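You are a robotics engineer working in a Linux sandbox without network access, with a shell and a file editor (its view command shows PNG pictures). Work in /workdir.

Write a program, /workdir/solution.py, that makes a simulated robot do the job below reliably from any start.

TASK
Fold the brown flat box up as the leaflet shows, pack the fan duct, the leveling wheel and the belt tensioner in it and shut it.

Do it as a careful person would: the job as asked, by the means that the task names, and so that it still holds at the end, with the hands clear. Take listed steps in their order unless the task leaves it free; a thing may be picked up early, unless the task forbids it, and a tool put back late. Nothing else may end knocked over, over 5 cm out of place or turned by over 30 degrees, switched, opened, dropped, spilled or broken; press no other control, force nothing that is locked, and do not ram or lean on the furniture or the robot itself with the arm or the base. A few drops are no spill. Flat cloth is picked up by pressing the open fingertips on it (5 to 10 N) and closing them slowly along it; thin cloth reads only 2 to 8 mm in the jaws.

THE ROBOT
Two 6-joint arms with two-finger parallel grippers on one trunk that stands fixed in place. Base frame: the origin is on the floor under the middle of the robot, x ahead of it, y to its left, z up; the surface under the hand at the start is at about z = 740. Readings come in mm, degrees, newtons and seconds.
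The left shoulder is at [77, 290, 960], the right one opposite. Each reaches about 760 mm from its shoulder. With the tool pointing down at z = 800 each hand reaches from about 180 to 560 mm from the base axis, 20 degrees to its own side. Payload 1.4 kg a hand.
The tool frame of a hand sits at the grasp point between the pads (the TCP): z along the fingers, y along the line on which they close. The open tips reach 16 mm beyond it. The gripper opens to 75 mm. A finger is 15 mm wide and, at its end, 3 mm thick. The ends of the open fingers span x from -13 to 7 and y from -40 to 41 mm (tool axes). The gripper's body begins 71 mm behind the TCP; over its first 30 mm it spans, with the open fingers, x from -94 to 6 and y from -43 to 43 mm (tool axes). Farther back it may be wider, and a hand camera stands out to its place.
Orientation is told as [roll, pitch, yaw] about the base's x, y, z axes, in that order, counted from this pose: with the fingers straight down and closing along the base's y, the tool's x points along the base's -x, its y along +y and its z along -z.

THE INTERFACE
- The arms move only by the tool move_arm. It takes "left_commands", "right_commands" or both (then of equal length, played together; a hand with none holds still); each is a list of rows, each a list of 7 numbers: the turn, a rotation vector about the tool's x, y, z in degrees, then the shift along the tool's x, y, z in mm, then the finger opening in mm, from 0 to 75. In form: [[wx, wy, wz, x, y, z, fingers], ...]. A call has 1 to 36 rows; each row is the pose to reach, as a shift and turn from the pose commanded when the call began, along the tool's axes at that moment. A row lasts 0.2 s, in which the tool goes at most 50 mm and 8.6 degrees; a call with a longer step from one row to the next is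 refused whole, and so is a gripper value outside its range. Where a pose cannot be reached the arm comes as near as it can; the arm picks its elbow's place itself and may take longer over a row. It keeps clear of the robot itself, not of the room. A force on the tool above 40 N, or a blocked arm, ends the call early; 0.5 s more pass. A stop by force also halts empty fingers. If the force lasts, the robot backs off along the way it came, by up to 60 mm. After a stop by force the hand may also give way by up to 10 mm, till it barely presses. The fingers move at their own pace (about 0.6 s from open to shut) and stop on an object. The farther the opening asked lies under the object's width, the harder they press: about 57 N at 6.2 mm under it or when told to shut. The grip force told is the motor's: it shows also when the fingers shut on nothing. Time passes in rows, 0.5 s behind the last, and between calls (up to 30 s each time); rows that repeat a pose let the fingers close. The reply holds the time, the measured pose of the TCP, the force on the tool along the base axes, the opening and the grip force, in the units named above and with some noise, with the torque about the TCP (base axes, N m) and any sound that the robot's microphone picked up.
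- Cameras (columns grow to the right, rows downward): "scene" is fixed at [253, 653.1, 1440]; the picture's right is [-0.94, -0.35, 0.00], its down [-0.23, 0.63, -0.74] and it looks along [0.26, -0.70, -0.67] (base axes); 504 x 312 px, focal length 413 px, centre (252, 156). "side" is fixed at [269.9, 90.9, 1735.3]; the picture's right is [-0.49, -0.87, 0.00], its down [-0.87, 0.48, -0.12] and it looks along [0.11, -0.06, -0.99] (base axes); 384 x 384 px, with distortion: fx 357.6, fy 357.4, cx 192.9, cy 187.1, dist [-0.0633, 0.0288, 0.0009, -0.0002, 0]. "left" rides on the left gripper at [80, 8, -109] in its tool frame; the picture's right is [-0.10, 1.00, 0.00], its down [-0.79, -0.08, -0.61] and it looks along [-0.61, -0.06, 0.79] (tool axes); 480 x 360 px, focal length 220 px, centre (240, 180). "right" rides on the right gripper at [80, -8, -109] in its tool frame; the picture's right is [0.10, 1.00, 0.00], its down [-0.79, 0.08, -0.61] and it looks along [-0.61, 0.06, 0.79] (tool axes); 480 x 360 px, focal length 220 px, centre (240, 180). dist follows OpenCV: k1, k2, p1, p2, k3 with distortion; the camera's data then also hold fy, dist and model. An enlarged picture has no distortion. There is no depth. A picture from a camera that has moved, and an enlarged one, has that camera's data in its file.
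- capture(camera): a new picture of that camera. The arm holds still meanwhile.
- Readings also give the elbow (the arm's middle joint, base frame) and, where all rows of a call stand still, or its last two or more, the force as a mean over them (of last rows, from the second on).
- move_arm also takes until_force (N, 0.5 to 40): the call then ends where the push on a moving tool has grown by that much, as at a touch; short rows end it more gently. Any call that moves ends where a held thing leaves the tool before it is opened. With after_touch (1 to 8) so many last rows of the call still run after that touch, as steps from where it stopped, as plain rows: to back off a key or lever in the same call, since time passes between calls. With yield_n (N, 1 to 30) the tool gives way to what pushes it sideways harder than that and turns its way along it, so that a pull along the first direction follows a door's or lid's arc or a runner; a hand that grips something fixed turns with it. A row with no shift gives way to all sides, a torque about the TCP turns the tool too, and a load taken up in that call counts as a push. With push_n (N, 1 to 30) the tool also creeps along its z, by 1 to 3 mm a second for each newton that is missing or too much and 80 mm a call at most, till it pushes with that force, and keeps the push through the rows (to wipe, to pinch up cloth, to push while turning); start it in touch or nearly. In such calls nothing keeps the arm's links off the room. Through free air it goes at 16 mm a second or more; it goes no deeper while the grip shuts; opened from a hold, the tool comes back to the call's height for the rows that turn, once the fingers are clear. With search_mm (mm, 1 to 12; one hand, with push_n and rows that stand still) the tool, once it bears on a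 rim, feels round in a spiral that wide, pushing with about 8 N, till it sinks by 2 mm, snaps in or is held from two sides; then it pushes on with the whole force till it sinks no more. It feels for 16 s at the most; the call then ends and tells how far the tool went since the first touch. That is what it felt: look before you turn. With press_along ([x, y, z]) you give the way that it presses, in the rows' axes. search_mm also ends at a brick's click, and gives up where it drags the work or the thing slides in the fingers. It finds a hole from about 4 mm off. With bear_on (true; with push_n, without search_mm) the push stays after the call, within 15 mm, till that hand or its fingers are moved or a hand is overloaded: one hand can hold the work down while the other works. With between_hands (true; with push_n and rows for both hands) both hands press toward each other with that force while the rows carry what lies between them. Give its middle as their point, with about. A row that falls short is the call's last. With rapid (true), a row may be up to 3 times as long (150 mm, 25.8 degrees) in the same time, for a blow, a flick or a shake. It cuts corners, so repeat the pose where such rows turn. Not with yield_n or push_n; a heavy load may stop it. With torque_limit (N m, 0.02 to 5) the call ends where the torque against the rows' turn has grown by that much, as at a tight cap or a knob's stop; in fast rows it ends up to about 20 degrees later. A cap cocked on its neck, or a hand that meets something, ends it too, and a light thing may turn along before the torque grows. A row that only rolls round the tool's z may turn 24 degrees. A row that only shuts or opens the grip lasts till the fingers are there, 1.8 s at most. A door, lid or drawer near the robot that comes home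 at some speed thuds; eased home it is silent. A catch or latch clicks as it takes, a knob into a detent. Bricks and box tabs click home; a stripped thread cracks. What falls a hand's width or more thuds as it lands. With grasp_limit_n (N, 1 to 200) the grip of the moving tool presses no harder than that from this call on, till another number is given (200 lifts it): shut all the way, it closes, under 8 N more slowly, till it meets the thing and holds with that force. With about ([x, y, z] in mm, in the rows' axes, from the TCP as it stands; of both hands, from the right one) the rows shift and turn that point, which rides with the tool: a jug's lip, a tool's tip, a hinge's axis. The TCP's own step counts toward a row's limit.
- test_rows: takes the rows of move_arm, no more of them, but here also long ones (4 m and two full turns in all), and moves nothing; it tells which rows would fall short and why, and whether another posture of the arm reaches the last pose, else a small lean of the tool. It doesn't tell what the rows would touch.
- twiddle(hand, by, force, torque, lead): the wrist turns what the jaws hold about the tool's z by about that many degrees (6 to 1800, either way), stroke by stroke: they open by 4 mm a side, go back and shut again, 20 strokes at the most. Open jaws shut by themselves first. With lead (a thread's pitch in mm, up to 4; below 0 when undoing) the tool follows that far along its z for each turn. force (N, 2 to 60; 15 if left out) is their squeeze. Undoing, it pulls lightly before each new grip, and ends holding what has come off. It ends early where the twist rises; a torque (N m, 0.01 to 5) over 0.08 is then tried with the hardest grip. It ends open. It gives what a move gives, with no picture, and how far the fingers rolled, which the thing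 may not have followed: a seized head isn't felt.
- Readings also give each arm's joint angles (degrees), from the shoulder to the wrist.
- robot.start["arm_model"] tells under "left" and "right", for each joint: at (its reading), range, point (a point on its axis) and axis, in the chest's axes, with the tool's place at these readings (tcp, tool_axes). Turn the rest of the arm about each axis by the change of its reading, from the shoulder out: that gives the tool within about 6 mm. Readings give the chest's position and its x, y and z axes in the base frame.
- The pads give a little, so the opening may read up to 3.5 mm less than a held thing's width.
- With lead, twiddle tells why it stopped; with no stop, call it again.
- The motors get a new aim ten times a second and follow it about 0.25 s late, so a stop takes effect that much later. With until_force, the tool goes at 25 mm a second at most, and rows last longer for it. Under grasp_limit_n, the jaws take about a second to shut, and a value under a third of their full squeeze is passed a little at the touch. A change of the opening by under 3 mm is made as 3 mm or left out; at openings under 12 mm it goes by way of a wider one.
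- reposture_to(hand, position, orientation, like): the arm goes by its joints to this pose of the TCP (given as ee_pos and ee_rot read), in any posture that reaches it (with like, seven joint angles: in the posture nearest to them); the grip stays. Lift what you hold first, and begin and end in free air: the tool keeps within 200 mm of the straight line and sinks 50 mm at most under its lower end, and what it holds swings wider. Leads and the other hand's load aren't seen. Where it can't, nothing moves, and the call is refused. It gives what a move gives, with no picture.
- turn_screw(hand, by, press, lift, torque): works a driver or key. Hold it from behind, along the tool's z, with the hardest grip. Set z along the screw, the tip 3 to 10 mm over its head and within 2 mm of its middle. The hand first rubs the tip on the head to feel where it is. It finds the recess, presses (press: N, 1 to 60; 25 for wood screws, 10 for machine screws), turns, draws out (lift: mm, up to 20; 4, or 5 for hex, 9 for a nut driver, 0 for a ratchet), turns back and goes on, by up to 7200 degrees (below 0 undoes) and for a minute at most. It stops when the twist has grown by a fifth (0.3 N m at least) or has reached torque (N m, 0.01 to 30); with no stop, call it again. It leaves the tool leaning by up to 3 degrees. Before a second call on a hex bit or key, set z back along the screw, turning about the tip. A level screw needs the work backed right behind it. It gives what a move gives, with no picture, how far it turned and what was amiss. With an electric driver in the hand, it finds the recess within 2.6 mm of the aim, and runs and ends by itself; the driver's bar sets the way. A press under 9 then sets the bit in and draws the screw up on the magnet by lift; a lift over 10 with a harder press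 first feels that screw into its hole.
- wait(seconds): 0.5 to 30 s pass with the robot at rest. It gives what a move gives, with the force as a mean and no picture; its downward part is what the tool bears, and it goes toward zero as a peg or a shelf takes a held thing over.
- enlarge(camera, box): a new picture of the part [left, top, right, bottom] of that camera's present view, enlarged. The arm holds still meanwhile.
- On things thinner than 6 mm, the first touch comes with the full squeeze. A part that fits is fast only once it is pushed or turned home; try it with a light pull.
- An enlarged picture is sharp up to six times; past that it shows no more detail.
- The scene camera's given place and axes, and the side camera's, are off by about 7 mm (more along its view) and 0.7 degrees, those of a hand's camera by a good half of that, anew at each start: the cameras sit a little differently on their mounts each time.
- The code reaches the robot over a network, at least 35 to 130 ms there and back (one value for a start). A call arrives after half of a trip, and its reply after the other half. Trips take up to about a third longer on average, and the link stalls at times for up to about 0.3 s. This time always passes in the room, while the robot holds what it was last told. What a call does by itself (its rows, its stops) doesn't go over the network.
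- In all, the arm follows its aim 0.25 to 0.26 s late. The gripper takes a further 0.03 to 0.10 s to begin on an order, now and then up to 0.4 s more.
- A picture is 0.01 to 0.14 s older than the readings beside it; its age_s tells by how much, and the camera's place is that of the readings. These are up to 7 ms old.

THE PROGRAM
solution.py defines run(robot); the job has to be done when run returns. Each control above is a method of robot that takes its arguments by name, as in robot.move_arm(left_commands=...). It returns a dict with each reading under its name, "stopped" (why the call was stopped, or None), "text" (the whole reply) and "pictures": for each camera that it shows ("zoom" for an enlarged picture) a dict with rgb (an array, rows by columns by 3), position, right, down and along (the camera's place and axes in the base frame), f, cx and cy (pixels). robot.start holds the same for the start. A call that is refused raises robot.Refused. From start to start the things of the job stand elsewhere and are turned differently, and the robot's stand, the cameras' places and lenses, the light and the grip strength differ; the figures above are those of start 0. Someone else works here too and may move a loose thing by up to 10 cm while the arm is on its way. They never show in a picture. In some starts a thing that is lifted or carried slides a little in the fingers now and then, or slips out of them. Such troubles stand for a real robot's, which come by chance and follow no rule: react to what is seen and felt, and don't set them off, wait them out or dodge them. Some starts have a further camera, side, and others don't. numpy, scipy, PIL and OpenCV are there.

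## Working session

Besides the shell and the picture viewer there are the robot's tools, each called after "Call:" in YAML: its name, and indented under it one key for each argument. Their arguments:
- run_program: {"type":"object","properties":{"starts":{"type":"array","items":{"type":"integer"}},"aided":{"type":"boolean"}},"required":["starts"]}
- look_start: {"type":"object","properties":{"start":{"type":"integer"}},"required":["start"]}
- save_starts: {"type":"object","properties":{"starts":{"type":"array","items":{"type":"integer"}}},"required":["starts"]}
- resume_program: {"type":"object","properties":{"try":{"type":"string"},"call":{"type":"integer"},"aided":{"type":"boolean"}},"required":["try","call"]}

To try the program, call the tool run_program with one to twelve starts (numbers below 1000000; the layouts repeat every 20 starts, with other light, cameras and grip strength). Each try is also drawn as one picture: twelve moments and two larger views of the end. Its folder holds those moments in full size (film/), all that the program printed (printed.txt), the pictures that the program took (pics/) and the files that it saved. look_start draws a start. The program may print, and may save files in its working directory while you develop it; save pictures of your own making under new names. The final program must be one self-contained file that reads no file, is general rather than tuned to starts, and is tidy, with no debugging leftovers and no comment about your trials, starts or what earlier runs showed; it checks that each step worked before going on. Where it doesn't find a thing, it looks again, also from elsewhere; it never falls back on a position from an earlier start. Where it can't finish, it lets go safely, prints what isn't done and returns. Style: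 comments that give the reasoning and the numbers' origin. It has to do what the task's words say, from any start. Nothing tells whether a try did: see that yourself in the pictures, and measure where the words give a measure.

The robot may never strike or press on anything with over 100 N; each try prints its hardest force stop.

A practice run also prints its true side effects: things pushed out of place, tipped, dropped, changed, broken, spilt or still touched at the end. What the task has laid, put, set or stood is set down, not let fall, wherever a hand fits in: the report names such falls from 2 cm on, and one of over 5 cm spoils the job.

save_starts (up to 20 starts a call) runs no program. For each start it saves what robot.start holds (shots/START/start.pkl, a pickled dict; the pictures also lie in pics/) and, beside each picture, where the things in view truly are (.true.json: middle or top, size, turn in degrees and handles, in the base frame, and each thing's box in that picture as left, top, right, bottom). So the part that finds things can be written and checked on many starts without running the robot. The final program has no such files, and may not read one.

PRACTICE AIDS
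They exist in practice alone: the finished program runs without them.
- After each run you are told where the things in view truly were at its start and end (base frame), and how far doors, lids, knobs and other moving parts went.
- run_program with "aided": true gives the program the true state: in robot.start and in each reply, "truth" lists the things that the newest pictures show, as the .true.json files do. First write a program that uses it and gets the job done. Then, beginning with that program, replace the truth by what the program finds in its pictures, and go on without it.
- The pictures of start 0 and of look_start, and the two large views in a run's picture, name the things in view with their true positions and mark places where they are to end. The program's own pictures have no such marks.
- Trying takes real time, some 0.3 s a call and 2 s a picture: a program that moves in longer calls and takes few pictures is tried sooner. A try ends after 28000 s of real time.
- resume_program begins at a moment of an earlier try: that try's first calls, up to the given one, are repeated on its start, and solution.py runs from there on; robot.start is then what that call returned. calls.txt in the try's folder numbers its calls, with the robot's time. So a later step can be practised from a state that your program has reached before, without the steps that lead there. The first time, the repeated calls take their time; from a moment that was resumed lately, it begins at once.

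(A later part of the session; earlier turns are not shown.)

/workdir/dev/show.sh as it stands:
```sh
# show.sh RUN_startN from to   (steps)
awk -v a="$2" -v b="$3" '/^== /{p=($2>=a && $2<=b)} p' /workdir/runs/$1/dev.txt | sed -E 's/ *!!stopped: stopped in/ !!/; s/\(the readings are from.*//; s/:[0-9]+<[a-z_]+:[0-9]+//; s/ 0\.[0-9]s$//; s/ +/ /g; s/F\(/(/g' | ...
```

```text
truly, parts that move: brown flat box front wall turns from 90 (shut) to 0 (open) degrees: -0 at the start, -0.1 to 91.3 on the way, 89.3 at the end; brown flat box wall top turns from 90 (shut) to 0 (open) degrees: -0 at the start, -0 to 97.3 on the way, 91.2 at the end; brown flat box inner wall turns from 90 (shut) to 0 (open) degrees: 0 at the start, -8.4 to 110 on the way, 87.8 at the end; brown flat box left front ear turns from 90 (shut) to 0 (open) degrees: -0 at the start, -11 to 133.7 on the way, 89.5 at the end; brown flat box right front ear turns from 90 (shut) to 0 (open) degrees: -0 at the start, -13.2 to 131.7 on the way, 89.6 at the end; brown flat box left side turns from 90 (shut) to 0 (open) degrees: 0 at the start, -0.1 to 139.6 on the way, 89.7 at the end; brown flat box right side turns from 90 (shut) to 0 (open) degrees: 0 at the start, 0 to 140.7 on the way, 90.7 at the end; brown flat box back wall turns from 90 (shut) to 0 (open) degrees: -0 at the start, -0 to 88.2 on the way, 87.3 at the end
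The box is folded, packed and shut.

start 25: the program ran to its end; ended at 569 s after 284 calls; force stops 0; side effects: none; picture: runs/072_start25/film.png
truly, at the start (base frame, mm): brown flat box middle [346.0, 157.0, 741.0], turned -84.0 degrees; fan duct middle [330.0, -105.0, 753.0], turned -98.0 degrees; brown flat box inside top [347.0, 157.0, 743.0], turned -84.0 degrees; leveling wheel middle [407.0, -125.0, 753.0], turned -104.0 degrees; belt tensioner middle [485.0, -144.0, 753.0], turned -112.0 degrees; folded green t-shirt middle [280.0, -628.0, 750.0], turned -1.0 degrees; brown flat box front wall middle [258.0, 148.0, 741.0], turned to -0.0 degrees (shut 90.0, open 0.0); brown flat box wall top middle [233.0, 145.0, 741.0], turned to -0.0 degrees (shut 90.0, open 0.0); brown flat box inner wall middle [209.0, 143.0, 741.0], turned to 0.0 degrees (shut 90.0, open 0.0); brown flat box left front ear middle [245.0, 250.0, 741.0], turned to -0.0 degrees (shut 90.0, open 0.0); brown flat box left side middle [335.0, 260.0, 741.0], turned to 0.0 degrees (shut 90.0, open 0.0); brown flat box right front ear middle [267.0, 45.0, 741.0], turned to -0.0 degrees (shut 90.0, open 0.0); brown flat box right side middle [357.0, 55.0, 741.0], turned to 0.0 degrees (shut 90.0, open 0.0); brown flat box back wall middle [433.0, 167.0, 741.0], turned to -0.0 degrees (shut 90.0, open 0.0); brown flat box left back ear middle [422.0, 269.0, 741.0], turned to 0.0 degrees (shut 90.0, open 0.0); brown flat box right back ear middle [444.0, 64.0, 741.0], turned to 0.0 degrees (shut 90.0, open 0.0)
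truly, at the end (base frame, mm): brown flat box middle [370.0, 140.0, 741.0], turned 18.0 degrees; fan duct middle [328.0, 151.0, 752.0], turned 18.0 degrees; brown flat box inside top [370.0, 142.0, 743.0], turned 18.0 degrees; leveling wheel middle [397.0, 179.0, 752.0], turned -56.0 degrees; belt tensioner middle [376.0, 123.0, 752.0], turned 17.0 degrees; spares tray middle [407.0, -125.0, 744.0], turned -104.0 degrees; brown flat box left front ear middle [338.0, 63.0, 763.0], turned to 89.5 degrees (shut 90.0, open 0.0); brown flat box wall top middle [390.0, 80.0, 784.0], turned to 94.6 degrees (shut 90.0, open 0.0); brown flat box back wall middle [350.0, 204.0, 763.0], turned to 87.3 degrees (shut 90.0, open 0.0); brown flat box front wall middle [391.0, 77.0, 763.0], turned to 89.4 degrees (shut 90.0, open 0.0); brown flat box right back ear middle [405.0, 218.0, 762.0], turned to 89.4 degrees (shut 90.0, open 0.0); brown flat box inner wall middle [389.0, 83.0, 763.0], turned to 84.5 degrees (shut 90.0, open 0.0); brown flat box left back ear middle [296.0, 183.0, 763.0], turned to 89.3 degrees (shut 90.0, open 0.0); brown flat box lid flap middle [387.0, 88.0, 761.0], turned to 84.0 degrees (shut 90.0, open 0.0); brown flat box left side middle [293.0, 115.0, 763.0], turned to 89.7 degrees (shut 90.0, open 0.0); brown flat box right front ear middle [441.0, 96.0, 762.0], turned to 89.6 degrees (shut 90.0, open 0.0)
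truly, parts that move: brown flat box front wall turns from 90 (shut) to 0 (open) degrees: -0 at the start, -0.1 to 90.8 on the way, 89.4 at the end; brown flat box wall top turns from 90 (shut) to 0 (open) degrees: -0 at the start, -0 to 97 on the way, 94.6 at the end; brown flat box inner wall turns from 90 (shut) to 0 (open) degrees: 0 at the start, -7.9 to 110 on the way, 84.5 at the end; brown flat box left front ear turns from 90 (shut) to 0 (open) degrees: -0 at the start, -12.9 to 130.8 on the way, 89.5 at the end; brown flat box left side turns from 90 (shut) to 0 (open) degrees: 0 at the start, -0.1 to 140.6 on the way, 89.7 at the end; brown flat box right front ear turns from 90 (shut) to 0 (open) degrees: -0 at the start, -12.8 to 133.6 on the way, 89.6 at the end; brown flat box right side turns from 90 (shut) to 0 (open) degrees: 0 at the start, 0 to 140.5 on the way, 91.6 at the end; brown flat box back wall turns from 90 (shut) to 0 (open) degrees: -0 at the start, -0 to 89.1 on the way, 87.3 at the end
The box is folded, packed and shut.

start 27: the program ran to its end; ended at 564 s after 294 calls; force stops 0; side effects: none; picture: runs/072_start27/film.png
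truly, at the start (base frame, mm): brown flat box middle [425.0, 127.0, 741.0], turned -101.0 degrees; fan duct middle [427.0, -137.0, 753.0], turned -78.0 degrees; brown flat box inside top [427.0, 127.0, 743.0], turned -101.0 degrees; leveling wheel middle [506.0, -128.0, 753.0], turned -84.0 degrees; belt tensioner middle [586.0, -120.0, 753.0], turned -92.0 degrees; brown flat box wall top middle [314.0, 150.0, 741.0], turned to -0.0 degrees (shut 90.0, open 0.0); brown flat box inner wall middle [290.0, 154.0, 741.0], turned to 0.0 degrees (shut 90.0, open 0.0); brown flat box front wall middle [338.0, 145.0, 741.0], turned to -0.0 degrees (shut 90.0, open 0.0); brown flat box right front ear middle [316.0, 44.0, 741.0], turned to -0.0 degrees (shut 90.0, open 0.0); brown flat box left front ear middle [357.0, 246.0, 741.0], turned to -0.0 degrees (shut 90.0, open 0.0); brown flat box right side middle [405.0, 26.0, 741.0], turned to 0.0 degrees (shut 90.0, open 0.0); brown flat box left side middle [445.0, 229.0, 741.0], turned to 0.0 degrees (shut 90.0, open 0.0); brown flat box back wall middle [512.0, 110.0, 741.0], turned to -0.0 degrees (shut 90.0, open 0.0); brown flat box right back ear middle [491.0, 9.0, 741.0], turned to 0.0 degrees (shut 90.0, open 0.0); brown flat box left back ear middle [531.0, 211.0, 741.0], turned to 0.0 degrees (shut 90.0, open 0.0); spares tray middle [506.0, -128.0, 744.0], turned -84.0 degrees
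truly, at the end (base frame, mm): brown flat box middle [372.0, 139.0, 741.0], turned 18.0 degrees; fan duct middle [332.0, 154.0, 752.0], turned 19.0 degrees; brown flat box inside top [372.0, 141.0, 743.0], turned 18.0 degrees; leveling wheel middle [399.0, 176.0, 752.0], turned -27.0 degrees; belt tensioner middle [378.0, 124.0, 752.0], turned 17.0 degrees; spares tray middle [506.0, -128.0, 744.0], turned -84.0 degrees; brown flat box left front ear middle [340.0, 62.0, 763.0], turned to 89.5 degrees (shut 90.0, open 0.0); brown flat box back wall middle [351.0, 203.0, 763.0], turned to 87.3 degrees (shut 90.0, open 0.0); brown flat box wall top middle [392.0, 79.0, 785.0], turned to 90.2 degrees (shut 90.0, open 0.0); brown flat box left back ear middle [298.0, 181.0, 763.0], turned to 89.3 degrees (shut 90.0, open 0.0); brown flat box front wall middle [393.0, 75.0, 763.0], turned to 89.3 degrees (shut 90.0, open 0.0); brown flat box inner wall middle [391.0, 82.0, 763.0], turned to 88.8 degrees (shut 90.0, open 0.0); brown flat box lid flap middle [389.0, 87.0, 761.0], turned to 84.0 degrees (shut 90.0, open 0.0); brown flat box lid middle [370.0, 146.0, 781.0], turned to 95.5 degrees (shut 90.0, open 0.0); brown flat box left side middle [295.0, 113.0, 763.0], turned to 89.7 degrees (shut 90.0, open 0.0); brown flat box right front ear middle [443.0, 96.0, 763.0], turned to 89.5 degrees (shut 90.0, open 0.0)
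truly, parts that move: brown flat box wall top turns from 90 (shut) to 0 (open) degrees: -0 at the start, -0 to 97.6 on the way, 90.2 at the end; brown flat box inner wall turns from 90 (shut) to 0 (open) degrees: 0 at the start, -8.6 to 108.4 on the way, 88.8 at the end; brown flat box front wall turns from 90 (shut) to 0 (open) degrees: -0 at the start, -0.1 to 92 on the way, 89.3 at the end; brown flat box right front ear turns from 90 (shut) to 0 (open) degrees: -0 at the start, -11.1 to 129.1 on the way, 89.5 at the end; brown flat box left front ear turns from 90 (shut) to 0 (open) degrees: -0 at the start, -7.3 to 129 on the way, 89.5 at the end; brown flat box right side turns from 90 (shut) to 0 (open) degrees: 0 at the start, 0 to 139.7 on the way, 90.4 at the end; brown flat box left side turns from 90 (shut) to 0 (open) degrees: 0 at the start, 0 to 137.9 on the way, 89.7 at the end; brown flat box back wall turns from 90 (shut) to 0 (open) degrees: -0 at the start, -0 to 87.8 on the way, 87.3 at the end
The box is folded, packed and shut.

start 28: the program ran to its end; ended at 335 s after 204 calls; force stops 0; side effects: none; picture: runs/072_start28/film.png
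truly, at the start (base frame, mm): brown flat box middle [449.0, 145.0, 741.0], turned -70.0 degrees; fan duct middle [446.0, -108.0, 753.0], turned -86.0 degrees; brown flat box inside top [451.0, 145.0, 743.0], turned -70.0 degrees; leveling wheel middle [526.0, -111.0, 753.0], turned -92.0 degrees; belt tensioner middle [606.0, -114.0, 753.0], turned -100.0 degrees; brown flat box inner wall middle [320.0, 99.0, 741.0], turned to 0.0 degrees (shut 90.0, open 0.0); brown flat box wall top middle [343.0, 107.0, 741.0], turned to -0.0 degrees (shut 90.0, open 0.0); brown flat box front wall middle [366.0, 115.0, 741.0], turned to -0.0 degrees (shut 90.0, open 0.0); brown flat box left front ear middle [330.0, 212.0, 741.0], turned to -0.0 degrees (shut 90.0, open 0.0); brown flat box left side middle [415.0, 242.0, 741.0], turned to 0.0 degrees (shut 90.0, open 0.0); brown flat box right front ear middle [399.0, 18.0, 741.0], turned to -0.0 degrees (shut 90.0, open 0.0); brown flat box right side middle [484.0, 48.0, 741.0], turned to 0.0 degrees (shut 90.0, open 0.0); brown flat box back wall middle [533.0, 174.0, 741.0], turned to -0.0 degrees (shut 90.0, open 0.0); brown flat box left back ear middle [497.0, 271.0, 741.0], turned to 0.0 degrees (shut 90.0, open 0.0); spares tray middle [526.0, -111.0, 744.0], turned -92.0 degrees; brown flat box right back ear middle [566.0, 77.0, 741.0], turned to 0.0 degrees (shut 90.0, open 0.0)
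truly, at the end (base frame, mm): brown flat box middle [378.0, 155.0, 742.0], turned -6.0 degrees; fan duct middle [446.0, -108.0, 753.0], turned -86.0 degrees; brown flat box inside top [379.0, 157.0, 743.0], turned -6.0 degrees; leveling wheel middle [526.0, -111.0, 753.0], turned -92.0 degrees; belt tensioner middle [606.0, -114.0, 753.0], turned -100.0 degrees; brown flat box left lid wing middle [305.0, 338.0, 748.0], turned to 1.2 degrees (shut 90.0, open 0.0); brown flat box lid flap middle [405.0, 403.0, 752.0], turned to -0.0 degrees (shut 90.0, open 0.0); brown flat box lid middle [397.0, 325.0, 748.0], turned to -0.8 degrees (shut 90.0, open 0.0); brown flat box inner wall middle [363.0, 19.0, 742.0], turned to -1.5 degrees (shut 90.0, open 0.0); brown flat box left back ear middle [321.0, 228.0, 769.0], turned to 83.5 degrees (shut 90.0, open 0.0); spares tray middle [526.0, -111.0, 744.0], turned -92.0 degrees; brown flat box wall top middle [366.0, 43.0, 742.0], turned to 2.8 degrees (shut 90.0, open 0.0); brown flat box back wall middle [388.0, 243.0, 743.0], turned to 3.8 degrees (shut 90.0, open 0.0); brown flat box front wall middle [369.0, 68.0, 742.0], turned to -0.0 degrees (shut 90.0, open 0.0); brown flat box left front ear middle [308.0, 92.0, 770.0], turned to 74.5 degrees (shut 90.0, open 0.0); brown flat box right lid wing middle [490.0, 318.0, 748.0], turned to 1.2 degrees (shut 90.0, open 0.0)
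truly, parts that move: brown flat box inner wall turns from 90 (shut) to 0 (open) degrees: 0 at the start, -1.9 to 9.4 on the way, -1.5 at the end; brown flat box wall top turns from 90 (shut) to 0 (open) degrees: -0 at the start, -0 to 10.1 on the way, 2.8 at the end; brown flat box front wall turns from 90 (shut) to 0 (open) degrees: -0 at the start, -0.8 to 5 on the way, -0 at the end; brown flat box left front ear turns from 90 (shut) to 0 (open) degrees: -0 at the start, -10.5 to 131.9 on the way, 74.5 at the end; brown flat box left side turns from 90 (shut) to 0 (open) degrees: 0 at the start, -0.1 to 139.4 on the way, 73.1 at the end; brown flat box right front ear turns from 90 (shut) to 0 (open) degrees: -0 at the start, -10.5 to 130.5 on the way, 73.6 at the end; brown flat box right side turns from 90 (shut) to 0 (open) degrees: 0 at the start, 0 to 139.4 on the way, 65 at the end; brown flat box back wall turns from 90 (shut) to 0 (open) degrees: -0 at the start, -0 to 19.1 on the way, 3.8 at the end
start the front wall: stopped in row 2 (right hand): the arm was blocked (hand on something outside); the commanded pose is now the measured one
start the front wall: not yet
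start the front wall: not yet
start the front wall: not yet
start the front wall: not yet
start the front wall: not yet
start the front wall: not yet
start the front wall: not yet
Not done: could not start the front wall.

start 30: the program ran to its end; ended at 580 s after 293 calls; force stops 0; side effects: none; picture: runs/072_start30/film.png
truly, at the start (base frame, mm): brown flat box middle [450.0, 88.0, 741.0], turned -96.0 degrees; fan duct middle [430.0, -179.0, 753.0], turned -94.0 degrees; brown flat box inside top [452.0, 88.0, 743.0], turned -96.0 degrees; leveling wheel middle [509.0, -193.0, 753.0], turned -100.0 degrees; belt tensioner middle [587.0, -207.0, 753.0], turned -108.0 degrees; brown flat box wall top middle [338.0, 100.0, 741.0], turned to -0.0 degrees (shut 90.0, open 0.0); brown flat box inner wall middle [314.0, 103.0, 741.0], turned to 0.0 degrees (shut 90.0, open 0.0); brown flat box front wall middle [363.0, 98.0, 741.0], turned to -0.0 degrees (shut 90.0, open 0.0); brown flat box left front ear middle [372.0, 200.0, 741.0], turned to -0.0 degrees (shut 90.0, open 0.0); brown flat box right front ear middle [349.0, -5.0, 741.0], turned to -0.0 degrees (shut 90.0, open 0.0); folded green t-shirt middle [380.0, -678.0, 750.0], turned -1.0 degrees; brown flat box left side middle [462.0, 191.0, 741.0], turned to 0.0 degrees (shut 90.0, open 0.0); brown flat box right side middle [439.0, -15.0, 741.0], turned to 0.0 degrees (shut 90.0, open 0.0); brown flat box back wall middle [538.0, 78.0, 741.0], turned to -0.0 degrees (shut 90.0, open 0.0); brown flat box left back ear middle [549.0, 181.0, 741.0], turned to 0.0 degrees (shut 90.0, open 0.0); brown flat box right back ear middle [526.0, -24.0, 741.0], turned to 0.0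 degrees (shut 90.0, open 0.0)
truly, at the end (base frame, mm): brown flat box middle [376.0, 142.0, 741.0], turned 17.0 degrees; fan duct middle [334.0, 156.0, 752.0], turned 18.0 degrees; brown flat box inside top [375.0, 144.0, 743.0], turned 17.0 degrees; leveling wheel middle [402.0, 178.0, 752.0], turned -35.0 degrees; belt tensioner middle [382.0, 124.0, 752.0], turned 17.0 degrees; spares tray middle [509.0, -193.0, 744.0], turned -100.0 degrees; brown flat box back wall middle [356.0, 207.0, 763.0], turned to 87.3 degrees (shut 90.0, open 0.0); brown flat box wall top middle [395.0, 82.0, 784.0], turned to 91.2 degrees (shut 90.0, open 0.0); brown flat box left back ear middle [302.0, 186.0, 763.0], turned to 89.3 degrees (shut 90.0, open 0.0); brown flat box right back ear middle [411.0, 220.0, 762.0], turned to 89.4 degrees (shut 90.0, open 0.0); brown flat box front wall middle [396.0, 79.0, 763.0], turned to 89.3 degrees (shut 90.0, open 0.0); brown flat box inner wall middle [393.0, 85.0, 763.0], turned to 87.8 degrees (shut 90.0, open 0.0); brown flat box lid flap middle [392.0, 90.0, 761.0], turned to 83.8 degrees (shut 90.0, open 0.0); brown flat box lid middle [374.0, 149.0, 781.0], turned to 95.7 degrees (shut 90.0, open 0.0); brown flat box left side middle [298.0, 118.0, 763.0], turned to 89.7 degrees (shut 90.0, open 0.0); brown flat box right front ear middle [446.0, 98.0, 762.0], turned to 89.6 degrees (shut 90.0, open 0.0)
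truly, parts that move: brown flat box wall top turns from 90 (shut) to 0 (open) degrees: -0 at the start, -0 to 96.8 on the way, 91.2 at the end; brown flat box inner wall turns from 90 (shut) to 0 (open) degrees: 0 at the start, -8.3 to 108.3 on the way, 87.8 at the end; brown flat box front wall turns from 90 (shut) to 0 (open) degrees: -0 at the start, -0.1 to 90.9 on the way, 89.3 at the end; brown flat box left front ear turns from 90 (shut) to 0 (open) degrees: -0 at the start, -8.7 to 131.9 on the way, 89.5 at the end; brown flat box right front ear turns from 90 (shut) to 0 (open) degrees: -0 at the start, -11.7 to 131.1 on the way, 89.6 at the end; brown flat box left side turns from 90 (shut) to 0 (open) degrees: 0 at the start, -0.1 to 138.5 on the way, 89.7 at the end; brown flat box right side turns from 90 (shut) to 0 (open) degrees: 0 at the start, 0 to 140 on the way, 91 at the end; brown flat box back wall turns from 90 (shut) to 0 (open) degrees: -0 at the start, -0 to 87.7 on the way, 87.3 at the end
The box is folded, packed and shut.

start 37: the program ran to its end; ended at 602 s after 303 calls; force stops 1, the hardest at 40 N; side effects: none; picture: runs/072_start37/film.png
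truly, at the start (base frame, mm): brown flat box middle [448.0, 136.0, 741.0], turned -71.0 degrees; fan duct middle [449.0, -100.0, 753.0], turned -106.0 degrees; brown flat box inside top [450.0, 137.0, 743.0], turned -71.0 degrees; leveling wheel middle [523.0, -130.0, 753.0], turned -112.0 degrees; belt tensioner middle [597.0, -159.0, 753.0], turned -120.0 degrees; folded green t-shirt middle [380.0, -628.0, 750.0], turned -1.0 degrees; brown flat box inner wall middle [318.0, 92.0, 741.0], turned to 0.0 degrees (shut 90.0, open 0.0); brown flat box wall top middle [341.0, 100.0, 741.0], turned to -0.0 degrees (shut 90.0, open 0.0); brown flat box front wall middle [365.0, 108.0, 741.0], turned to -0.0 degrees (shut 90.0, open 0.0); brown flat box left front ear middle [330.0, 205.0, 741.0], turned to -0.0 degrees (shut 90.0, open 0.0); brown flat box left side middle [415.0, 234.0, 741.0], turned to 0.0 degrees (shut 90.0, open 0.0); brown flat box right front ear middle [396.0, 10.0, 741.0], turned to -0.0 degrees (shut 90.0, open 0.0); brown flat box right side middle [481.0, 38.0, 741.0], turned to 0.0 degrees (shut 90.0, open 0.0); brown flat box back wall middle [532.0, 164.0, 741.0], turned to -0.0 degrees (shut 90.0, open 0.0); brown flat box left back ear middle [498.0, 262.0, 741.0], turned to 0.0 degrees (shut 90.0, open 0.0); brown flat box right back ear middle [564.0, 67.0, 741.0], turned to 0.0 degrees (shut 90.0, open 0.0)
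truly, at the end (base frame, mm): brown flat box middle [374.0, 145.0, 741.0], turned 19.0 degrees; fan duct middle [332.0, 156.0, 752.0], turned 20.0 degrees; brown flat box inside top [374.0, 147.0, 743.0], turned 19.0 degrees; leveling wheel middle [398.0, 182.0, 752.0], turned -54.0 degrees; belt tensioner middle [379.0, 128.0, 752.0], turned 19.0 degrees; spares tray middle [523.0, -130.0, 744.0], turned -112.0 degrees; brown flat box left front ear middle [344.0, 67.0, 763.0], turned to 89.5 degrees (shut 90.0, open 0.0); brown flat box back wall middle [352.0, 209.0, 763.0], turned to 87.3 degrees (shut 90.0, open 0.0); brown flat box wall top middle [395.0, 85.0, 784.0], turned to 92.6 degrees (shut 90.0, open 0.0); brown flat box right back ear middle [407.0, 224.0, 762.0], turned to 89.4 degrees (shut 90.0, open 0.0); brown flat box left back ear middle [300.0, 186.0, 763.0], turned to 89.3 degrees (shut 90.0, open 0.0); brown flat box front wall middle [396.0, 82.0, 763.0], turned to 89.3 degrees (shut 90.0, open 0.0); brown flat box inner wall middle [394.0, 89.0, 763.0], turned to 86.5 degrees (shut 90.0, open 0.0); brown flat box lid flap middle [392.0, 93.0, 761.0], turned to 83.9 degrees (shut 90.0, open 0.0); brown flat box lid middle [372.0, 152.0, 781.0], turned to 95.6 degrees (shut 90.0, open 0.0); brown flat box left side middle [297.0, 118.0, 763.0], turned to 89.7 degrees (shut 90.0, open 0.0)
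truly, parts that move: brown flat box inner wall turns from 90 (shut) to 0 (open) degrees: 0 at the start, -9 to 108 on the way, 86.5 at the end; brown flat box wall top turns from 90 (shut) to 0 (open) degrees: -0 at the start, -0 to 97.3 on the way, 92.6 at the end; brown flat box front wall turns from 90 (shut) to 0 (open) degrees: -0 at the start, -0.1 to 91.6 on the way, 89.3 at the end; brown flat box left front ear turns from 90 (shut) to 0 (open) degrees: -0 at the start, -13.5 to 131.7 on the way, 89.5 at the end; brown flat box left side turns from 90 (shut) to 0 (open) degrees: 0 at the start, 0 to 140.8 on the way, 89.7 at the end; brown flat box right front ear turns from 90 (shut) to 0 (open) degrees: -0 at the start, -11.2 to 131.3 on the way, 89.6 at the end; brown flat box right side turns from 90 (shut) to 0 (open) degrees: 0 at the start, 0 to 139.7 on the way, 90.9 at the end; brown flat box back wall turns from 90 (shut) to 0 (open) degrees: -0 at the start, -0 to 88.5 on the way, 87.3 at the end
shut the lid: stopped in row 3 (left hand): the force on the tool passed its limit at 40 N (the readings are from after the stop); the commanded pose is now the measured one
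The box is folded, packed and shut.

start 39: the program ran to its end; ended at 581 s after 290 calls; force stops 0; side effects: none; picture: runs/072_start39/film.png
truly, at the start (base frame, mm): brown flat box middle [346.0, 139.0, 741.0], turned -60.0 degrees; fan duct middle [356.0, -104.0, 753.0], turned -89.0 degrees; brown flat box inside top [348.0, 140.0, 743.0], turned -60.0 degrees; leveling wheel middle [436.0, -111.0, 753.0], turned -95.0 degrees; belt tensioner middle [516.0, -118.0, 753.0], turned -103.0 degrees; brown flat box back wall middle [423.0, 183.0, 741.0], turned to -0.0 degrees (shut 90.0, open 0.0); brown flat box left side middle [296.0, 229.0, 741.0], turned to 0.0 degrees (shut 90.0, open 0.0); brown flat box left back ear middle [372.0, 272.0, 741.0], turned to 0.0 degrees (shut 90.0, open 0.0); brown flat box right front ear middle [319.0, 5.0, 741.0], turned to -0.0 degrees (shut 90.0, open 0.0); spares tray middle [436.0, -111.0, 744.0], turned -95.0 degrees; brown flat box front wall middle [270.0, 96.0, 741.0], turned to -0.0 degrees (shut 90.0, open 0.0); brown flat box right side middle [397.0, 50.0, 741.0], turned to 0.0 degrees (shut 90.0, open 0.0); brown flat box right back ear middle [473.0, 93.0, 741.0], turned to 0.0 degrees (shut 90.0, open 0.0); brown flat box wall top middle [248.0, 84.0, 741.0], turned to -0.0 degrees (shut 90.0, open 0.0); brown flat box left front ear middle [217.0, 184.0, 741.0], turned to -0.0 degrees (shut 90.0, open 0.0); brown flat box lid middle [495.0, 224.0, 741.0], turned to -0.0 degrees (shut 90.0, open 0.0)
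truly, at the end (base frame, mm): brown flat box middle [374.0, 133.0, 741.0], turned 17.0 degrees; fan duct middle [334.0, 146.0, 752.0], turned 17.0 degrees; brown flat box inside top [374.0, 135.0, 743.0], turned 17.0 degrees; leveling wheel middle [400.0, 168.0, 752.0], turned -45.0 degrees; belt tensioner middle [376.0, 116.0, 752.0], turned 17.0 degrees; spares tray middle [436.0, -111.0, 744.0], turned -95.0 degrees; brown flat box left front ear middle [340.0, 57.0, 763.0], turned to 89.5 degrees (shut 90.0, open 0.0); brown flat box wall top middle [393.0, 73.0, 784.0], turned to 90.9 degrees (shut 90.0, open 0.0); brown flat box front wall middle [394.0, 69.0, 763.0], turned to 89.3 degrees (shut 90.0, open 0.0); brown flat box back wall middle [354.0, 198.0, 763.0], turned to 87.3 degrees (shut 90.0, open 0.0); brown flat box inner wall middle [391.0, 76.0, 763.0], turned to 88.1 degrees (shut 90.0, open 0.0); brown flat box lid flap middle [390.0, 81.0, 761.0], turned to 83.9 degrees (shut 90.0, open 0.0); brown flat box left back ear middle [301.0, 177.0, 763.0], turned to 89.3 degrees (shut 90.0, open 0.0); brown flat box left side middle [296.0, 110.0, 763.0], turned to 89.7 degrees (shut 90.0, open 0.0); brown flat box right front ear middle [444.0, 88.0, 763.0], turned to 89.5 degrees (shut 90.0, open 0.0); brown flat box left lid wing middle [300.0, 116.0, 765.0], turned to 94.3 degrees (shut 90.0, open 0.0)
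truly, parts that move: brown flat box back wall turns from 90 (shut) to 0 (open) degrees: -0 at the start, -0 to 88.4 on the way, 87.3 at the end; brown flat box left side turns from 90 (shut) to 0 (open) degrees: 0 at the start, -0.1 to 140 on the way, 89.7 at the end; brown flat box left back ear turns from 90 (shut) to 0 (open) degrees: 0 at the start, -11.7 to 148.3 on the way, 89.3 at the end; brown flat box right front ear turns from 90 (shut) to 0 (open) degrees: -0 at the start, -10.8 to 129.3 on the way, 89.5 at the end; brown flat box front wall turns from 90 (shut) to 0 (open) degrees: -0 at the start, -0.1 to 91.5 on the way, 89.3 at the end; brown flat box right side turns from 90 (shut) to 0 (open) degrees: 0 at the start, 0 to 139.5 on the way, 90.4 at the end; brown flat box right back ear turns from 90 (shut) to 0 (open) degrees: 0 at the start, -10.8 to 150 on the way, 89.4 at the end; brown flat box wall top turns from 90 (shut) to 0 (open) degrees: -0 at the start, -0 to 97.1 on the way, 90.9 at the end
The box is folded, packed and shut.

start 46: the program ran to its end; ended at 584 s after 280 calls; force stops 0; side effects: none; picture: runs/072_start46/film.png
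truly, at the start (base frame, mm): brown flat box middle [343.0, 132.0, 741.0], turned -84.0 degrees; fan duct middle [331.0, -127.0, 753.0], turned -74.0 degrees; brown flat box inside top [345.0, 132.0, 743.0], turned -84.0 degrees; leveling wheel middle [410.0, -113.0, 753.0], turned -80.0 degrees; belt tensioner middle [489.0, -100.0, 753.0], turned -88.0 degrees; brown flat box front wall middle [256.0, 123.0, 741.0], turned to -0.0 degrees (shut 90.0, open 0.0); brown flat box wall top middle [231.0, 121.0, 741.0], turned to -0.0 degrees (shut 90.0, open 0.0); brown flat box right side middle [354.0, 29.0, 741.0], turned to 0.0 degrees (shut 90.0, open 0.0); brown flat box inner wall middle [206.0, 118.0, 741.0], turned to 0.0 degrees (shut 90.0, open 0.0); brown flat box left side middle [333.0, 235.0, 741.0], turned to 0.0 degrees (shut 90.0, open 0.0); brown flat box right front ear middle [264.0, 20.0, 741.0], turned to -0.0 degrees (shut 90.0, open 0.0); brown flat box back wall middle [431.0, 141.0, 741.0], turned to -0.0 degrees (shut 90.0, open 0.0); brown flat box left front ear middle [243.0, 225.0, 741.0], turned to -0.0 degrees (shut 90.0, open 0.0); brown flat box right back ear middle [441.0, 39.0, 741.0], turned to 0.0 degrees (shut 90.0, open 0.0); brown flat box left back ear middle [420.0, 243.0, 741.0], turned to 0.0 degrees (shut 90.0, open 0.0); brown flat box lid middle [514.0, 149.0, 741.0], turned to -0.0 degrees (shut 90.0, open 0.0)
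truly, at the end (base frame, mm): brown flat box middle [374.0, 134.0, 741.0], turned 18.0 degrees; fan duct middle [331.0, 147.0, 752.0], turned 19.0 degrees; brown flat box inside top [373.0, 135.0, 743.0], turned 18.0 degrees; leveling wheel middle [399.0, 170.0, 752.0], turned -30.0 degrees; belt tensioner middle [379.0, 116.0, 752.0], turned 17.0 degrees; spares tray middle [410.0, -113.0, 744.0], turned -80.0 degrees; brown flat box left front ear middle [341.0, 56.0, 763.0], turned to 89.5 degrees (shut 90.0, open 0.0); brown flat box wall top middle [393.0, 73.0, 784.0], turned to 92.0 degrees (shut 90.0, open 0.0); brown flat box back wall middle [353.0, 198.0, 763.0], turned to 87.2 degrees (shut 90.0, open 0.0); brown flat box front wall middle [394.0, 70.0, 763.0], turned to 89.3 degrees (shut 90.0, open 0.0); brown flat box right back ear middle [408.0, 211.0, 763.0], turned to 89.4 degrees (shut 90.0, open 0.0); brown flat box inner wall middle [392.0, 77.0, 763.0], turned to 87.0 degrees (shut 90.0, open 0.0); brown flat box lid flap middle [391.0, 81.0, 762.0], turned to 84.1 degrees (shut 90.0, open 0.0); brown flat box left side middle [296.0, 108.0, 763.0], turned to 89.7 degrees (shut 90.0, open 0.0); brown flat box right front ear middle [445.0, 90.0, 763.0], turned to 89.5 degrees (shut 90.0, open 0.0); brown flat box left lid wing middle [300.0, 115.0, 766.0], turned to 94.2 degrees (shut 90.0, open 0.0)
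truly, parts that move: brown flat box front wall turns from 90 (shut) to 0 (open) degrees: -0 at the start, -0.1 to 92 on the way, 89.3 at the end; brown flat box wall top turns from 90 (shut) to 0 (open) degrees: -0 at the start, -0 to 96.9 on the way, 92 at the end; brown flat box right side turns from 90 (shut) to 0 (open) degrees: 0 at the start, 0 to 140.1 on the way, 90.1 at the end; brown flat box inner wall turns from 90 (shut) to 0 (open) degrees: 0 at the start, -8.6 to 109.7 on the way, 87 at the end; brown flat box left side turns from 90 (shut) to 0 (open) degrees: 0 at the start, 0 to 138.3 on the way, 89.7 at the end; brown flat box right front ear turns from 90 (shut) to 0 (open) degrees: -0 at the start, -12 to 131.4 on the way, 89.5 at the end; brown flat box back wall turns from 90 (shut) to 0 (open) degrees: -0 at the start, -0 to 88.2 on the way, 87.2 at the end; brown flat box left front ear turns from 90 (shut) to 0 (open) degrees: -0 at the start, -8.1 to 130.3 on the way, 89.5 at the end
The box is folded, packed and shut.

start 54: the program ran to its end; ended at 576 s after 290 calls; force stops 0; side effects: none; picture: runs/072_start54/film.png
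truly, at the start (base frame, mm): brown flat box middle [354.0, 60.0, 741.0], turned -93.0 degrees; fan duct middle [324.0, -186.0, 753.0], turned -88.0 degrees; brown flat box inside top [355.0, 60.0, 743.0], turned -93.0 degrees; leveling wheel middle [404.0, -193.0, 753.0], turned -94.0 degrees; belt tensioner middle [483.0, -199.0, 753.0], turned -102.0 degrees; brown flat box front wall middle [266.0, 64.0, 741.0], turned to -0.0 degrees (shut 90.0, open 0.0); brown flat box left side middle [359.0, 163.0, 741.0], turned to 0.0 degrees (shut 90.0, open 0.0); brown flat box wall top middle [241.0, 65.0, 741.0], turned to -0.0 degrees (shut 90.0, open 0.0); brown flat box left front ear middle [268.0, 167.0, 741.0], turned to -0.0 degrees (shut 90.0, open 0.0); brown flat box inner wall middle [216.0, 67.0, 741.0], turned to 0.0 degrees (shut 90.0, open 0.0); brown flat box back wall middle [442.0, 56.0, 741.0], turned to -0.0 degrees (shut 90.0, open 0.0); brown flat box right side middle [349.0, -43.0, 741.0], turned to 0.0 degrees (shut 90.0, open 0.0); brown flat box left back ear middle [446.0, 159.0, 741.0], turned to 0.0 degrees (shut 90.0, open 0.0); brown flat box right front ear middle [259.0, -39.0, 741.0], turned to -0.0 degrees (shut 90.0, open 0.0); spares tray middle [404.0, -193.0, 744.0], turned -94.0 degrees; brown flat box right back ear middle [437.0, -47.0, 741.0], turned to 0.0 degrees (shut 90.0, open 0.0)
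truly, at the end (base frame, mm): brown flat box middle [374.0, 140.0, 741.0], turned 18.0 degrees; fan duct middle [333.0, 151.0, 752.0], turned 18.0 degrees; brown flat box inside top [373.0, 141.0, 743.0], turned 18.0 degrees; spares tray middle [404.0, -193.0, 744.0], turned -94.0 degrees; brown flat box left front ear middle [341.0, 63.0, 763.0], turned to 89.5 degrees (shut 90.0, open 0.0); brown flat box wall top middle [393.0, 79.0, 784.0], turned to 91.4 degrees (shut 90.0, open 0.0); brown flat box back wall middle [353.0, 204.0, 763.0], turned to 87.3 degrees (shut 90.0, open 0.0); brown flat box right back ear middle [409.0, 217.0, 763.0], turned to 89.4 degrees (shut 90.0, open 0.0); brown flat box front wall middle [394.0, 76.0, 763.0], turned to 89.3 degrees (shut 90.0, open 0.0); brown flat box inner wall middle [392.0, 83.0, 763.0], turned to 87.6 degrees (shut 90.0, open 0.0); brown flat box lid flap middle [390.0, 87.0, 761.0], turned to 83.8 degrees (shut 90.0, open 0.0); brown flat box lid middle [372.0, 146.0, 781.0], turned to 95.6 degrees (shut 90.0, open 0.0); brown flat box left side middle [296.0, 115.0, 763.0], turned to 89.7 degrees (shut 90.0, open 0.0); brown flat box right front ear middle [445.0, 96.0, 763.0], turned to 89.6 degrees (shut 90.0, open 0.0); brown flat box left lid wing middle [300.0, 121.0, 765.0], turned to 93.0 degrees (shut 90.0, open 0.0); brown flat box right lid wing middle [445.0, 168.0, 765.0], turned to 90.4 degrees (shut 90.0, open 0.0)
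truly, parts that move: brown flat box front wall turns from 90 (shut) to 0 (open) degrees: -0 at the start, -0.1 to 91.9 on the way, 89.3 at the end; brown flat box left side turns from 90 (shut) to 0 (open) degrees: 0 at the start, -0.1 to 139.4 on the way, 89.7 at the end; brown flat box wall top turns from 90 (shut) to 0 (open) degrees: -0 at the start, -0 to 97.2 on the way, 91.4 at the end; brown flat box left front ear turns from 90 (shut) to 0 (open) degrees: -0 at the start, -10.4 to 133 on the way, 89.5 at the end; brown flat box inner wall turns from 90 (shut) to 0 (open) degrees: 0 at the start, -8.3 to 106.7 on the way, 87.6 at the end; brown flat box back wall turns from 90 (shut) to 0 (open) degrees: -0 at the start, -0 to 87.7 on the way, 87.3 at the end; brown flat box right side turns from 90 (shut) to 0 (open) degrees: 0 at the start, 0 to 140.6 on the way, 90.6 at the end; brown flat box left back ear turns from 90 (shut) to 0 (open) degrees: 0 at the start, -10.3 to 147.6 on the way, 89.3 at the end
The box is folded, packed and shut.

start 80: the program ran to its end; ended at 552 s after 286 calls; force stops 0; side effects: none; picture: runs/072_start80/film.png
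truly, at the start (base frame, mm): brown flat box middle [347.0, 92.0, 741.0], turned -83.0 degrees; fan duct middle [334.0, -163.0, 753.0], turned -74.0 degrees; brown flat box inside top [349.0, 92.0, 743.0], turned -83.0 degrees; leveling wheel middle [412.0, -148.0, 753.0], turned -80.0 degrees; belt tensioner middle [491.0, -134.0, 753.0], turned -88.0 degrees; spares tray middle [412.0, -148.0, 744.0], turned -80.0 degrees; brown flat box left side middle [335.0, 195.0, 741.0], turned to 0.0 degrees (shut 90.0, open 0.0); brown flat box front wall middle [260.0, 82.0, 741.0], turned to -0.0 degrees (shut 90.0, open 0.0); brown flat box left front ear middle [245.0, 184.0, 741.0], turned to -0.0 degrees (shut 90.0, open 0.0); brown flat box wall top middle [235.0, 79.0, 741.0], turned to -0.0 degrees (shut 90.0, open 0.0); brown flat box inner wall middle [211.0, 76.0, 741.0], turned to 0.0 degrees (shut 90.0, open 0.0); brown flat box back wall middle [435.0, 103.0, 741.0], turned to -0.0 degrees (shut 90.0, open 0.0); brown flat box left back ear middle [422.0, 205.0, 741.0], turned to 0.0 degrees (shut 90.0, open 0.0); brown flat box right side middle [360.0, -10.0, 741.0], turned to 0.0 degrees (shut 90.0, open 0.0); brown flat box right front ear middle [270.0, -21.0, 741.0], turned to -0.0 degrees (shut 90.0, open 0.0); brown flat box right back ear middle [447.0, 1.0, 741.0], turned to 0.0 degrees (shut 90.0, open 0.0)
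truly, at the end (base frame, mm): brown flat box middle [372.0, 139.0, 741.0], turned 17.0 degrees; fan duct middle [330.0, 153.0, 752.0], turned 18.0 degrees; brown flat box inside top [371.0, 141.0, 743.0], turned 17.0 degrees; leveling wheel middle [398.0, 174.0, 752.0], turned -27.0 degrees; belt tensioner middle [377.0, 119.0, 752.0], turned 17.0 degrees; spares tray middle [412.0, -148.0, 744.0], turned -80.0 degrees; brown flat box left front ear middle [339.0, 62.0, 763.0], turned to 89.5 degrees (shut 90.0, open 0.0); brown flat box back wall middle [352.0, 204.0, 763.0], turned to 87.3 degrees (shut 90.0, open 0.0); brown flat box wall top middle [391.0, 78.0, 784.0], turned to 91.7 degrees (shut 90.0, open 0.0); brown flat box right back ear middle [407.0, 217.0, 763.0], turned to 89.4 degrees (shut 90.0, open 0.0); brown flat box front wall middle [392.0, 75.0, 763.0], turned to 89.3 degrees (shut 90.0, open 0.0); brown flat box inner wall middle [390.0, 82.0, 763.0], turned to 87.4 degrees (shut 90.0, open 0.0); brown flat box lid flap middle [389.0, 86.0, 762.0], turned to 84.2 degrees (shut 90.0, open 0.0); brown flat box lid middle [370.0, 146.0, 782.0], turned to 95.3 degrees (shut 90.0, open 0.0); brown flat box left side middle [294.0, 114.0, 763.0], turned to 89.7 degrees (shut 90.0, open 0.0); brown flat box right front ear middle [443.0, 95.0, 763.0], turned to 89.6 degrees (shut 90.0, open 0.0)
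truly, parts that move: brown flat box left side turns from 90 (shut) to 0 (open) degrees: 0 at the start, 0 to 139.4 on the way, 89.7 at the end; brown flat box front wall turns from 90 (shut) to 0 (open) degrees: -0 at the start, -0.1 to 91.9 on the way, 89.3 at the end; brown flat box left front ear turns from 90 (shut) to 0 (open) degrees: -0 at the start, -10.5 to 131 on the way, 89.5 at the end; brown flat box wall top turns from 90 (shut) to 0 (open) degrees: -0 at the start, -0 to 97.4 on the way, 91.7 at the end; brown flat box inner wall turns from 90 (shut) to 0 (open) degrees: 0 at the start, -8.5 to 109.3 on the way, 87.4 at the end; brown flat box back wall turns from 90 (shut) to 0 (open) degrees: -0 at the start, -0 to 89.2 on the way, 87.3 at the end; brown flat box left back ear turns from 90 (shut) to 0 (open) degrees: 0 at the start, -10.4 to 146.9 on the way, 89.3 at the end; brown flat box right side turns from 90 (shut) to 0 (open) degrees: 0 at the start, 0 to 139.3 on the way, 90.6 at the end
The box is folded, packed and shut.
```

```bash
cd /workdir; grep -n "duct(\|tensioner(" runs/072_start21/dev.txt | head -8 | sed -E 's/:[0-9]+<[a-z_]+:[0-9]+//; s/ +/ /g' | cut -c1-220; sh dev/show.sh 072_start21 16 16 200 | head -30
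```

```text
1: 1 0 survey:967 | box(329 150 -16 0) duct(351 -102 753 -16 0) wheel(425 -132 753 -22 0) tensioner(499 -162 753 -30 0)
66: 72 110 slide L(-62 48 29) g2 F(4 1 1) | box(373 161 83 0) LS 78 duct(411 -96 753 -30 0) wheel(476 -143 753 -36 0) tensioner(541 -190 753 -44 0)
219:231 435 pack:1564 R(-243 46 10) g47 F(-0 1 -0) | duct(410 -100 754 -29 0)
220:232 436 pack:1565 R(-244 47 34) g47 F(-1 5 -2) | duct(408 -101 776 -29 1)
221:233 442 pack:1568 R(15 36 67) g47 F(-0 0 0) | duct(330 158 802 108 4)
223:236 445 pack:1572 R(17 35 17) g47 F(0 1 3) | duct(330 160 754 108 4)
224:237 448 pack:1579 R(14 37 90) g75 F(-5 6 -2) | duct(330 160 752 108 0)
261:273 515 pack:1564 R(-381 -49 11) g55 F(-0 -2 0) | tensioner(540 -192 753 -44 0)
== 16 pack the leveling wheel (call 239)
240 455 travel R(-290 70 69) g75 (1 -2 -0) 
241 PART r leveling wheel (474 -157 744 138) true(476 -143 753 -36) inbox(-316 0 4) whole 0
242 458 travel R(-315 37 71) g75 (0 1 1) 
243 PART r leveling wheel (475 -157 744 1) true(476 -143 753 -36) inbox(-317 -1 4) whole 1
244 463 pack:1563 R(-317 3 11) g75 (1 1 0) 
245 467 pack:1564 R(-316 1 11) g0 (1 1 0) | wheel(494 -140 753 -45 0)
246 468 pack:1565 R(-317 4 35) g0 (0 1 -4) 
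PRINT pack the leveling wheel: the leveling wheel is not in the fingers
247 469 let_go:918 L(272 -3 274) g74 (0 2 -2) 
248 471 let_go:918 R(-319 27 84) g20 (0 -4 -2) 
249 473 travel R(-288 137 188) g74 (1 -5 0) 
250 476 travel L(13 37 221) g74 (5 4 -3) 
252 LOOK lr [sc 424 n 404 sh 0.98 su 10] at(375 143 109) err(-5 -2 1)
253 480 travel L(278 -6 220) g74 (-2 -4 2) 
254 483 travel R(-316 41 70) g74 (0 1 2) 
255 PART r leveling wheel (501 -150 744 121) true(494 -140 753 -45) inbox(-318 -23 4) whole 1
256 486 travel R(-317 16 69) g74 (1 6 0) 
257 PART r leveling wheel (500 -150 744 77) true(494 -140 753 -45) inbox(-318 -23 4) whole 1
258 490 pack:1563 R(-317 -21 10) g74 (-0 2 1) 
259 493 pack:1564 R(-317 -22 11) g45 (1 -0 1) 
260 494 pack:1565 R(-318 -20 34) g45 (1 -5 -3) | wheel(492 -142 775 -46 1)
261 498 pack:1568 R(21 -33 68) g45 (2 -3 0) | wheel(397 180 802 14 1)
263 LOOK lr [sc 260 n 266 sh 0.90 su 4] at(374 144 109) err(-4 -2 1)
264 501 pack:1572 R(22 -33 12) g45 (1 -2 0) | wheel(396 182 752 14 1)
265 503 pack:1579 R(22 -33 92) g75 (6 -10 -0) 
267 LOOK lr [sc 283 n 285 sh 0.91 su 1] at(374 144 109) err(-3 -2 1)
267 PART r leveling wheel (399 180 744 -5) true(396 182 752 14) inbox(25 -35 4) whole 1
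```

```bash
cd /workdir; sh dev/show.sh 072_start28 8 8 | head -40; sh dev/show.sh 072_start37 18 18 | head -18
```

```text
== 8 start the front wall (call 116)
117 197 travel L(25 26 69) g0 (-0 -0 -0) R(-144 0 72) g50 (-4 3 -1) 
119 LOOK lr [sc 267 n 251 sh 0.91 su 2] at(378 159 84) err(2 2 0)
120 201 start_front:1286 L(28 26 -0) g0 (-1 -2 21) R(-142 -0 2) g50 (0 -2 4) 
121 203 start_front:1288 L(26 26 0) g0 (5 -1 22) R(-125 -0 3) g51 (-19 5 2) 
122 206 steer R(-122 -1 26) g51 (-11 -2 0) | IW 9 WT 10 FW 5
123 207 steer R(-126 2 38) g50 (-1 0 -2) !! row 2 (right hand): the arm was blocked (hand on something outside); the commanded pose is now the measured one | IW -1 WT 3 F
PRINT start the front wall: stopped in row 2 (right hand): the arm was blocked (hand on something outside); the commanded pose is now the measured one
124 209 let_go:918 L(47 27 48) g20 (1 -3 -2) | box(379 158 84 0)
125 210 let_go:918 R(-114 -0 90) g70 (-3 2 -1) 
126 212 travel R(-329 15 185) g73 (3 -5 2) 
127 214 travel L(-2 43 216) g75 (-1 -2 -1) 
129 LOOK lr [sc 402 n 378 sh 0.93 su 5] at(378 160 84) err(2 1 0) FW -3/0 WT 11/3 IW -3/-1
130 216 travel L(24 23 66) g0 (1 2 2) R(-135 -4 75) g50 (-5 3 1) 
132 LOOK lr [sc 237 n 222 sh 0.90 su 1] at(378 160 84) err(2 2 0) WT 9/3
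133 220 start_front:1286 L(30 23 -1) g0 (-0 1 26) R(-130 -6 5) g50 (-1 -0 4) 
134 223 start_front:1288 L(27 24 -0) g0 (3 -1 25) R(-37 -10 30) g50 (3 -3 0) | RFE 84 RS 71
135 225 steer R(-28 -11 61) g50 (0 0 -1) | box(379 157 84 0) RFE 74
136 228 start_front:1297 L(27 24 -0) g0 (4 -2 25) R(-28 -11 61) g50 (1 -0 -1) 
137 231 start_front:1298 L(26 25 63) g0 (0 1 -1) R(-136 -1 69) g50 (1 1 -2) 
139 LOOK lr [sc 240 n 227 sh 0.90 su 4] at(377 159 84) err(2 2 0) FW -4/-0 WT 11/3 IW -2/-2
PRINT start the front wall: not yet
140 232 travel L(26 25 63) g0 (1 -0 -0) R(-136 -1 70) g50 (0 -0 -1) 
142 LOOK lr [sc 234 n 224 sh 0.90 su 1] at(377 159 84) err(2 2 0) WT 9/3
143 236 start_front:1286 L(28 24 -1) g0 (0 1 25) R(-131 -4 4) g50 (1 -1 5) 
144 239 start_front:1288 L(27 24 -1) g0 (6 1 23) R(-38 -9 28) g50 (-7 5 0) | RFE 80 RS 69
145 241 steer R(-29 -11 61) g50 (0 0 -3) | RFE 74
146 244 start_front:1297 L(27 24 -1) g0 (5 0 25) R(-28 -11 63) g50 (-2 1 -1) 
147 247 start_front:1298 L(24 26 64) g0 (-0 0 -2) R(-136 -1 69) g50 (1 1 -0) 
149 LOOK lr [sc 241 n 231 sh 0.91 su 3] at(377 158 84) err(1 2 0) FW -4/-0 WT 11/3 IW -2/-2
PRINT start the front wall: not yet
150 248 travel L(25 25 64) g0 (1 -1 -0) R(-135 -1 68) g50 (-0 -1 0) 
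152 LOOK lr [sc 240 n 229 sh 0.91 su 0] at(377 158 84) err(1 2 0) WT 10/3
153 252 start_front:1286 L(29 24 -1) g0 (-2 -1 25) R(-131 -3 4) g50 (-1 1 4) 
154 254 start_front:1288 L(26 24 -1) g0 (5 1 24) R(-37 -10 29) g50 (5 -3 -2) | RFE 80 RS 67
155 257 steer R(-28 -11 61) g50 (-1 0 -0) | RFE 74
156 260 start_front:1297 L(26 24 -1) g0 (4 -1 23) R(-28 -11 61) g50 (-1 0 -0) 
157 262 start_front:1298 L(25 25 66) g0 (0 -3 -2) R(-136 -0 68) g50 (0 1 -0) 
159 LOOK lr [sc 238 n 233 sh 0.90 su 3] at(377 158 84) err(1 2 0) FW -4/-0 WT 11/3 IW -2/-2
PRINT start the front wall: not yet
== 18 shut the lid (call 263)
264 510 travel R(-59 3 87) g54 (0 -3 -0) 
265 LOOK r [sc 101 n 93 sh 0.94 su 1] at(375 141 109) err(1 -2 0)
266 513 shut:1610 R(-63 5 45) g54 (-1 1 17) 
267 LOOK r [sc 101 n 105 sh 0.96 su 3] at(374 140 109) err(-0 -1 0)
268 516 travel L(237 -53 125) g0 (0 -0 1) 
269 LOOK l [sc 139 n 125 sh 0.96 su 0] at(374 141 109) err(0 -1 0)
270 522 shut:1627 L(-15 -53 90) g0 (5 5 4) | box(374 140 109 1) LID 63 RBE 90
271 526 shut:1629 R(-60 3 49) g54 (-2 3 17) | box(374 140 109 0) LF 99 IW 89 LID 60
272 530 shut:1632 L(-15 -53 91) g0 (11 -1 17) | box(374 139 109 1) WT 92 IW 87
273 531 shut:1637 R(-60 -0 60) g54 (-2 5 1) !! row 3 (left hand): the force on the tool passed its limit at 40 N 
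PRINT shut the lid: stopped in row 3 (left hand): the force on the tool passed its limit at 40 N 
274 532 let_go:918 L(14 -74 101) g20 (0 5 0) | box(374 144 109 0) LF 91 LID 85 duct(332 155 752 109 0) wheel(398 180 752 36 0) tensioner(379 127 752 108 0)
275 534 let_go:918 R(-64 4 99) g74 (-4 8 -1) 
276 537 travel R(-276 142 192) g74 (0 -5 1) | BW 86 LBE 89
277 540 travel L(11 37 217) g75 (2 2 -2) 
279 LOOK lr [sc 486 n 452 sh 0.98 su 4] at(375 145 109) err(1 -1 -0) WT 84/93 IW 94/86 BW 87/86 LID 85/85 LF 86/91 LBE 82/89
280 544 travel L(289 -13 214) g75 (-2 1 -1) 
```

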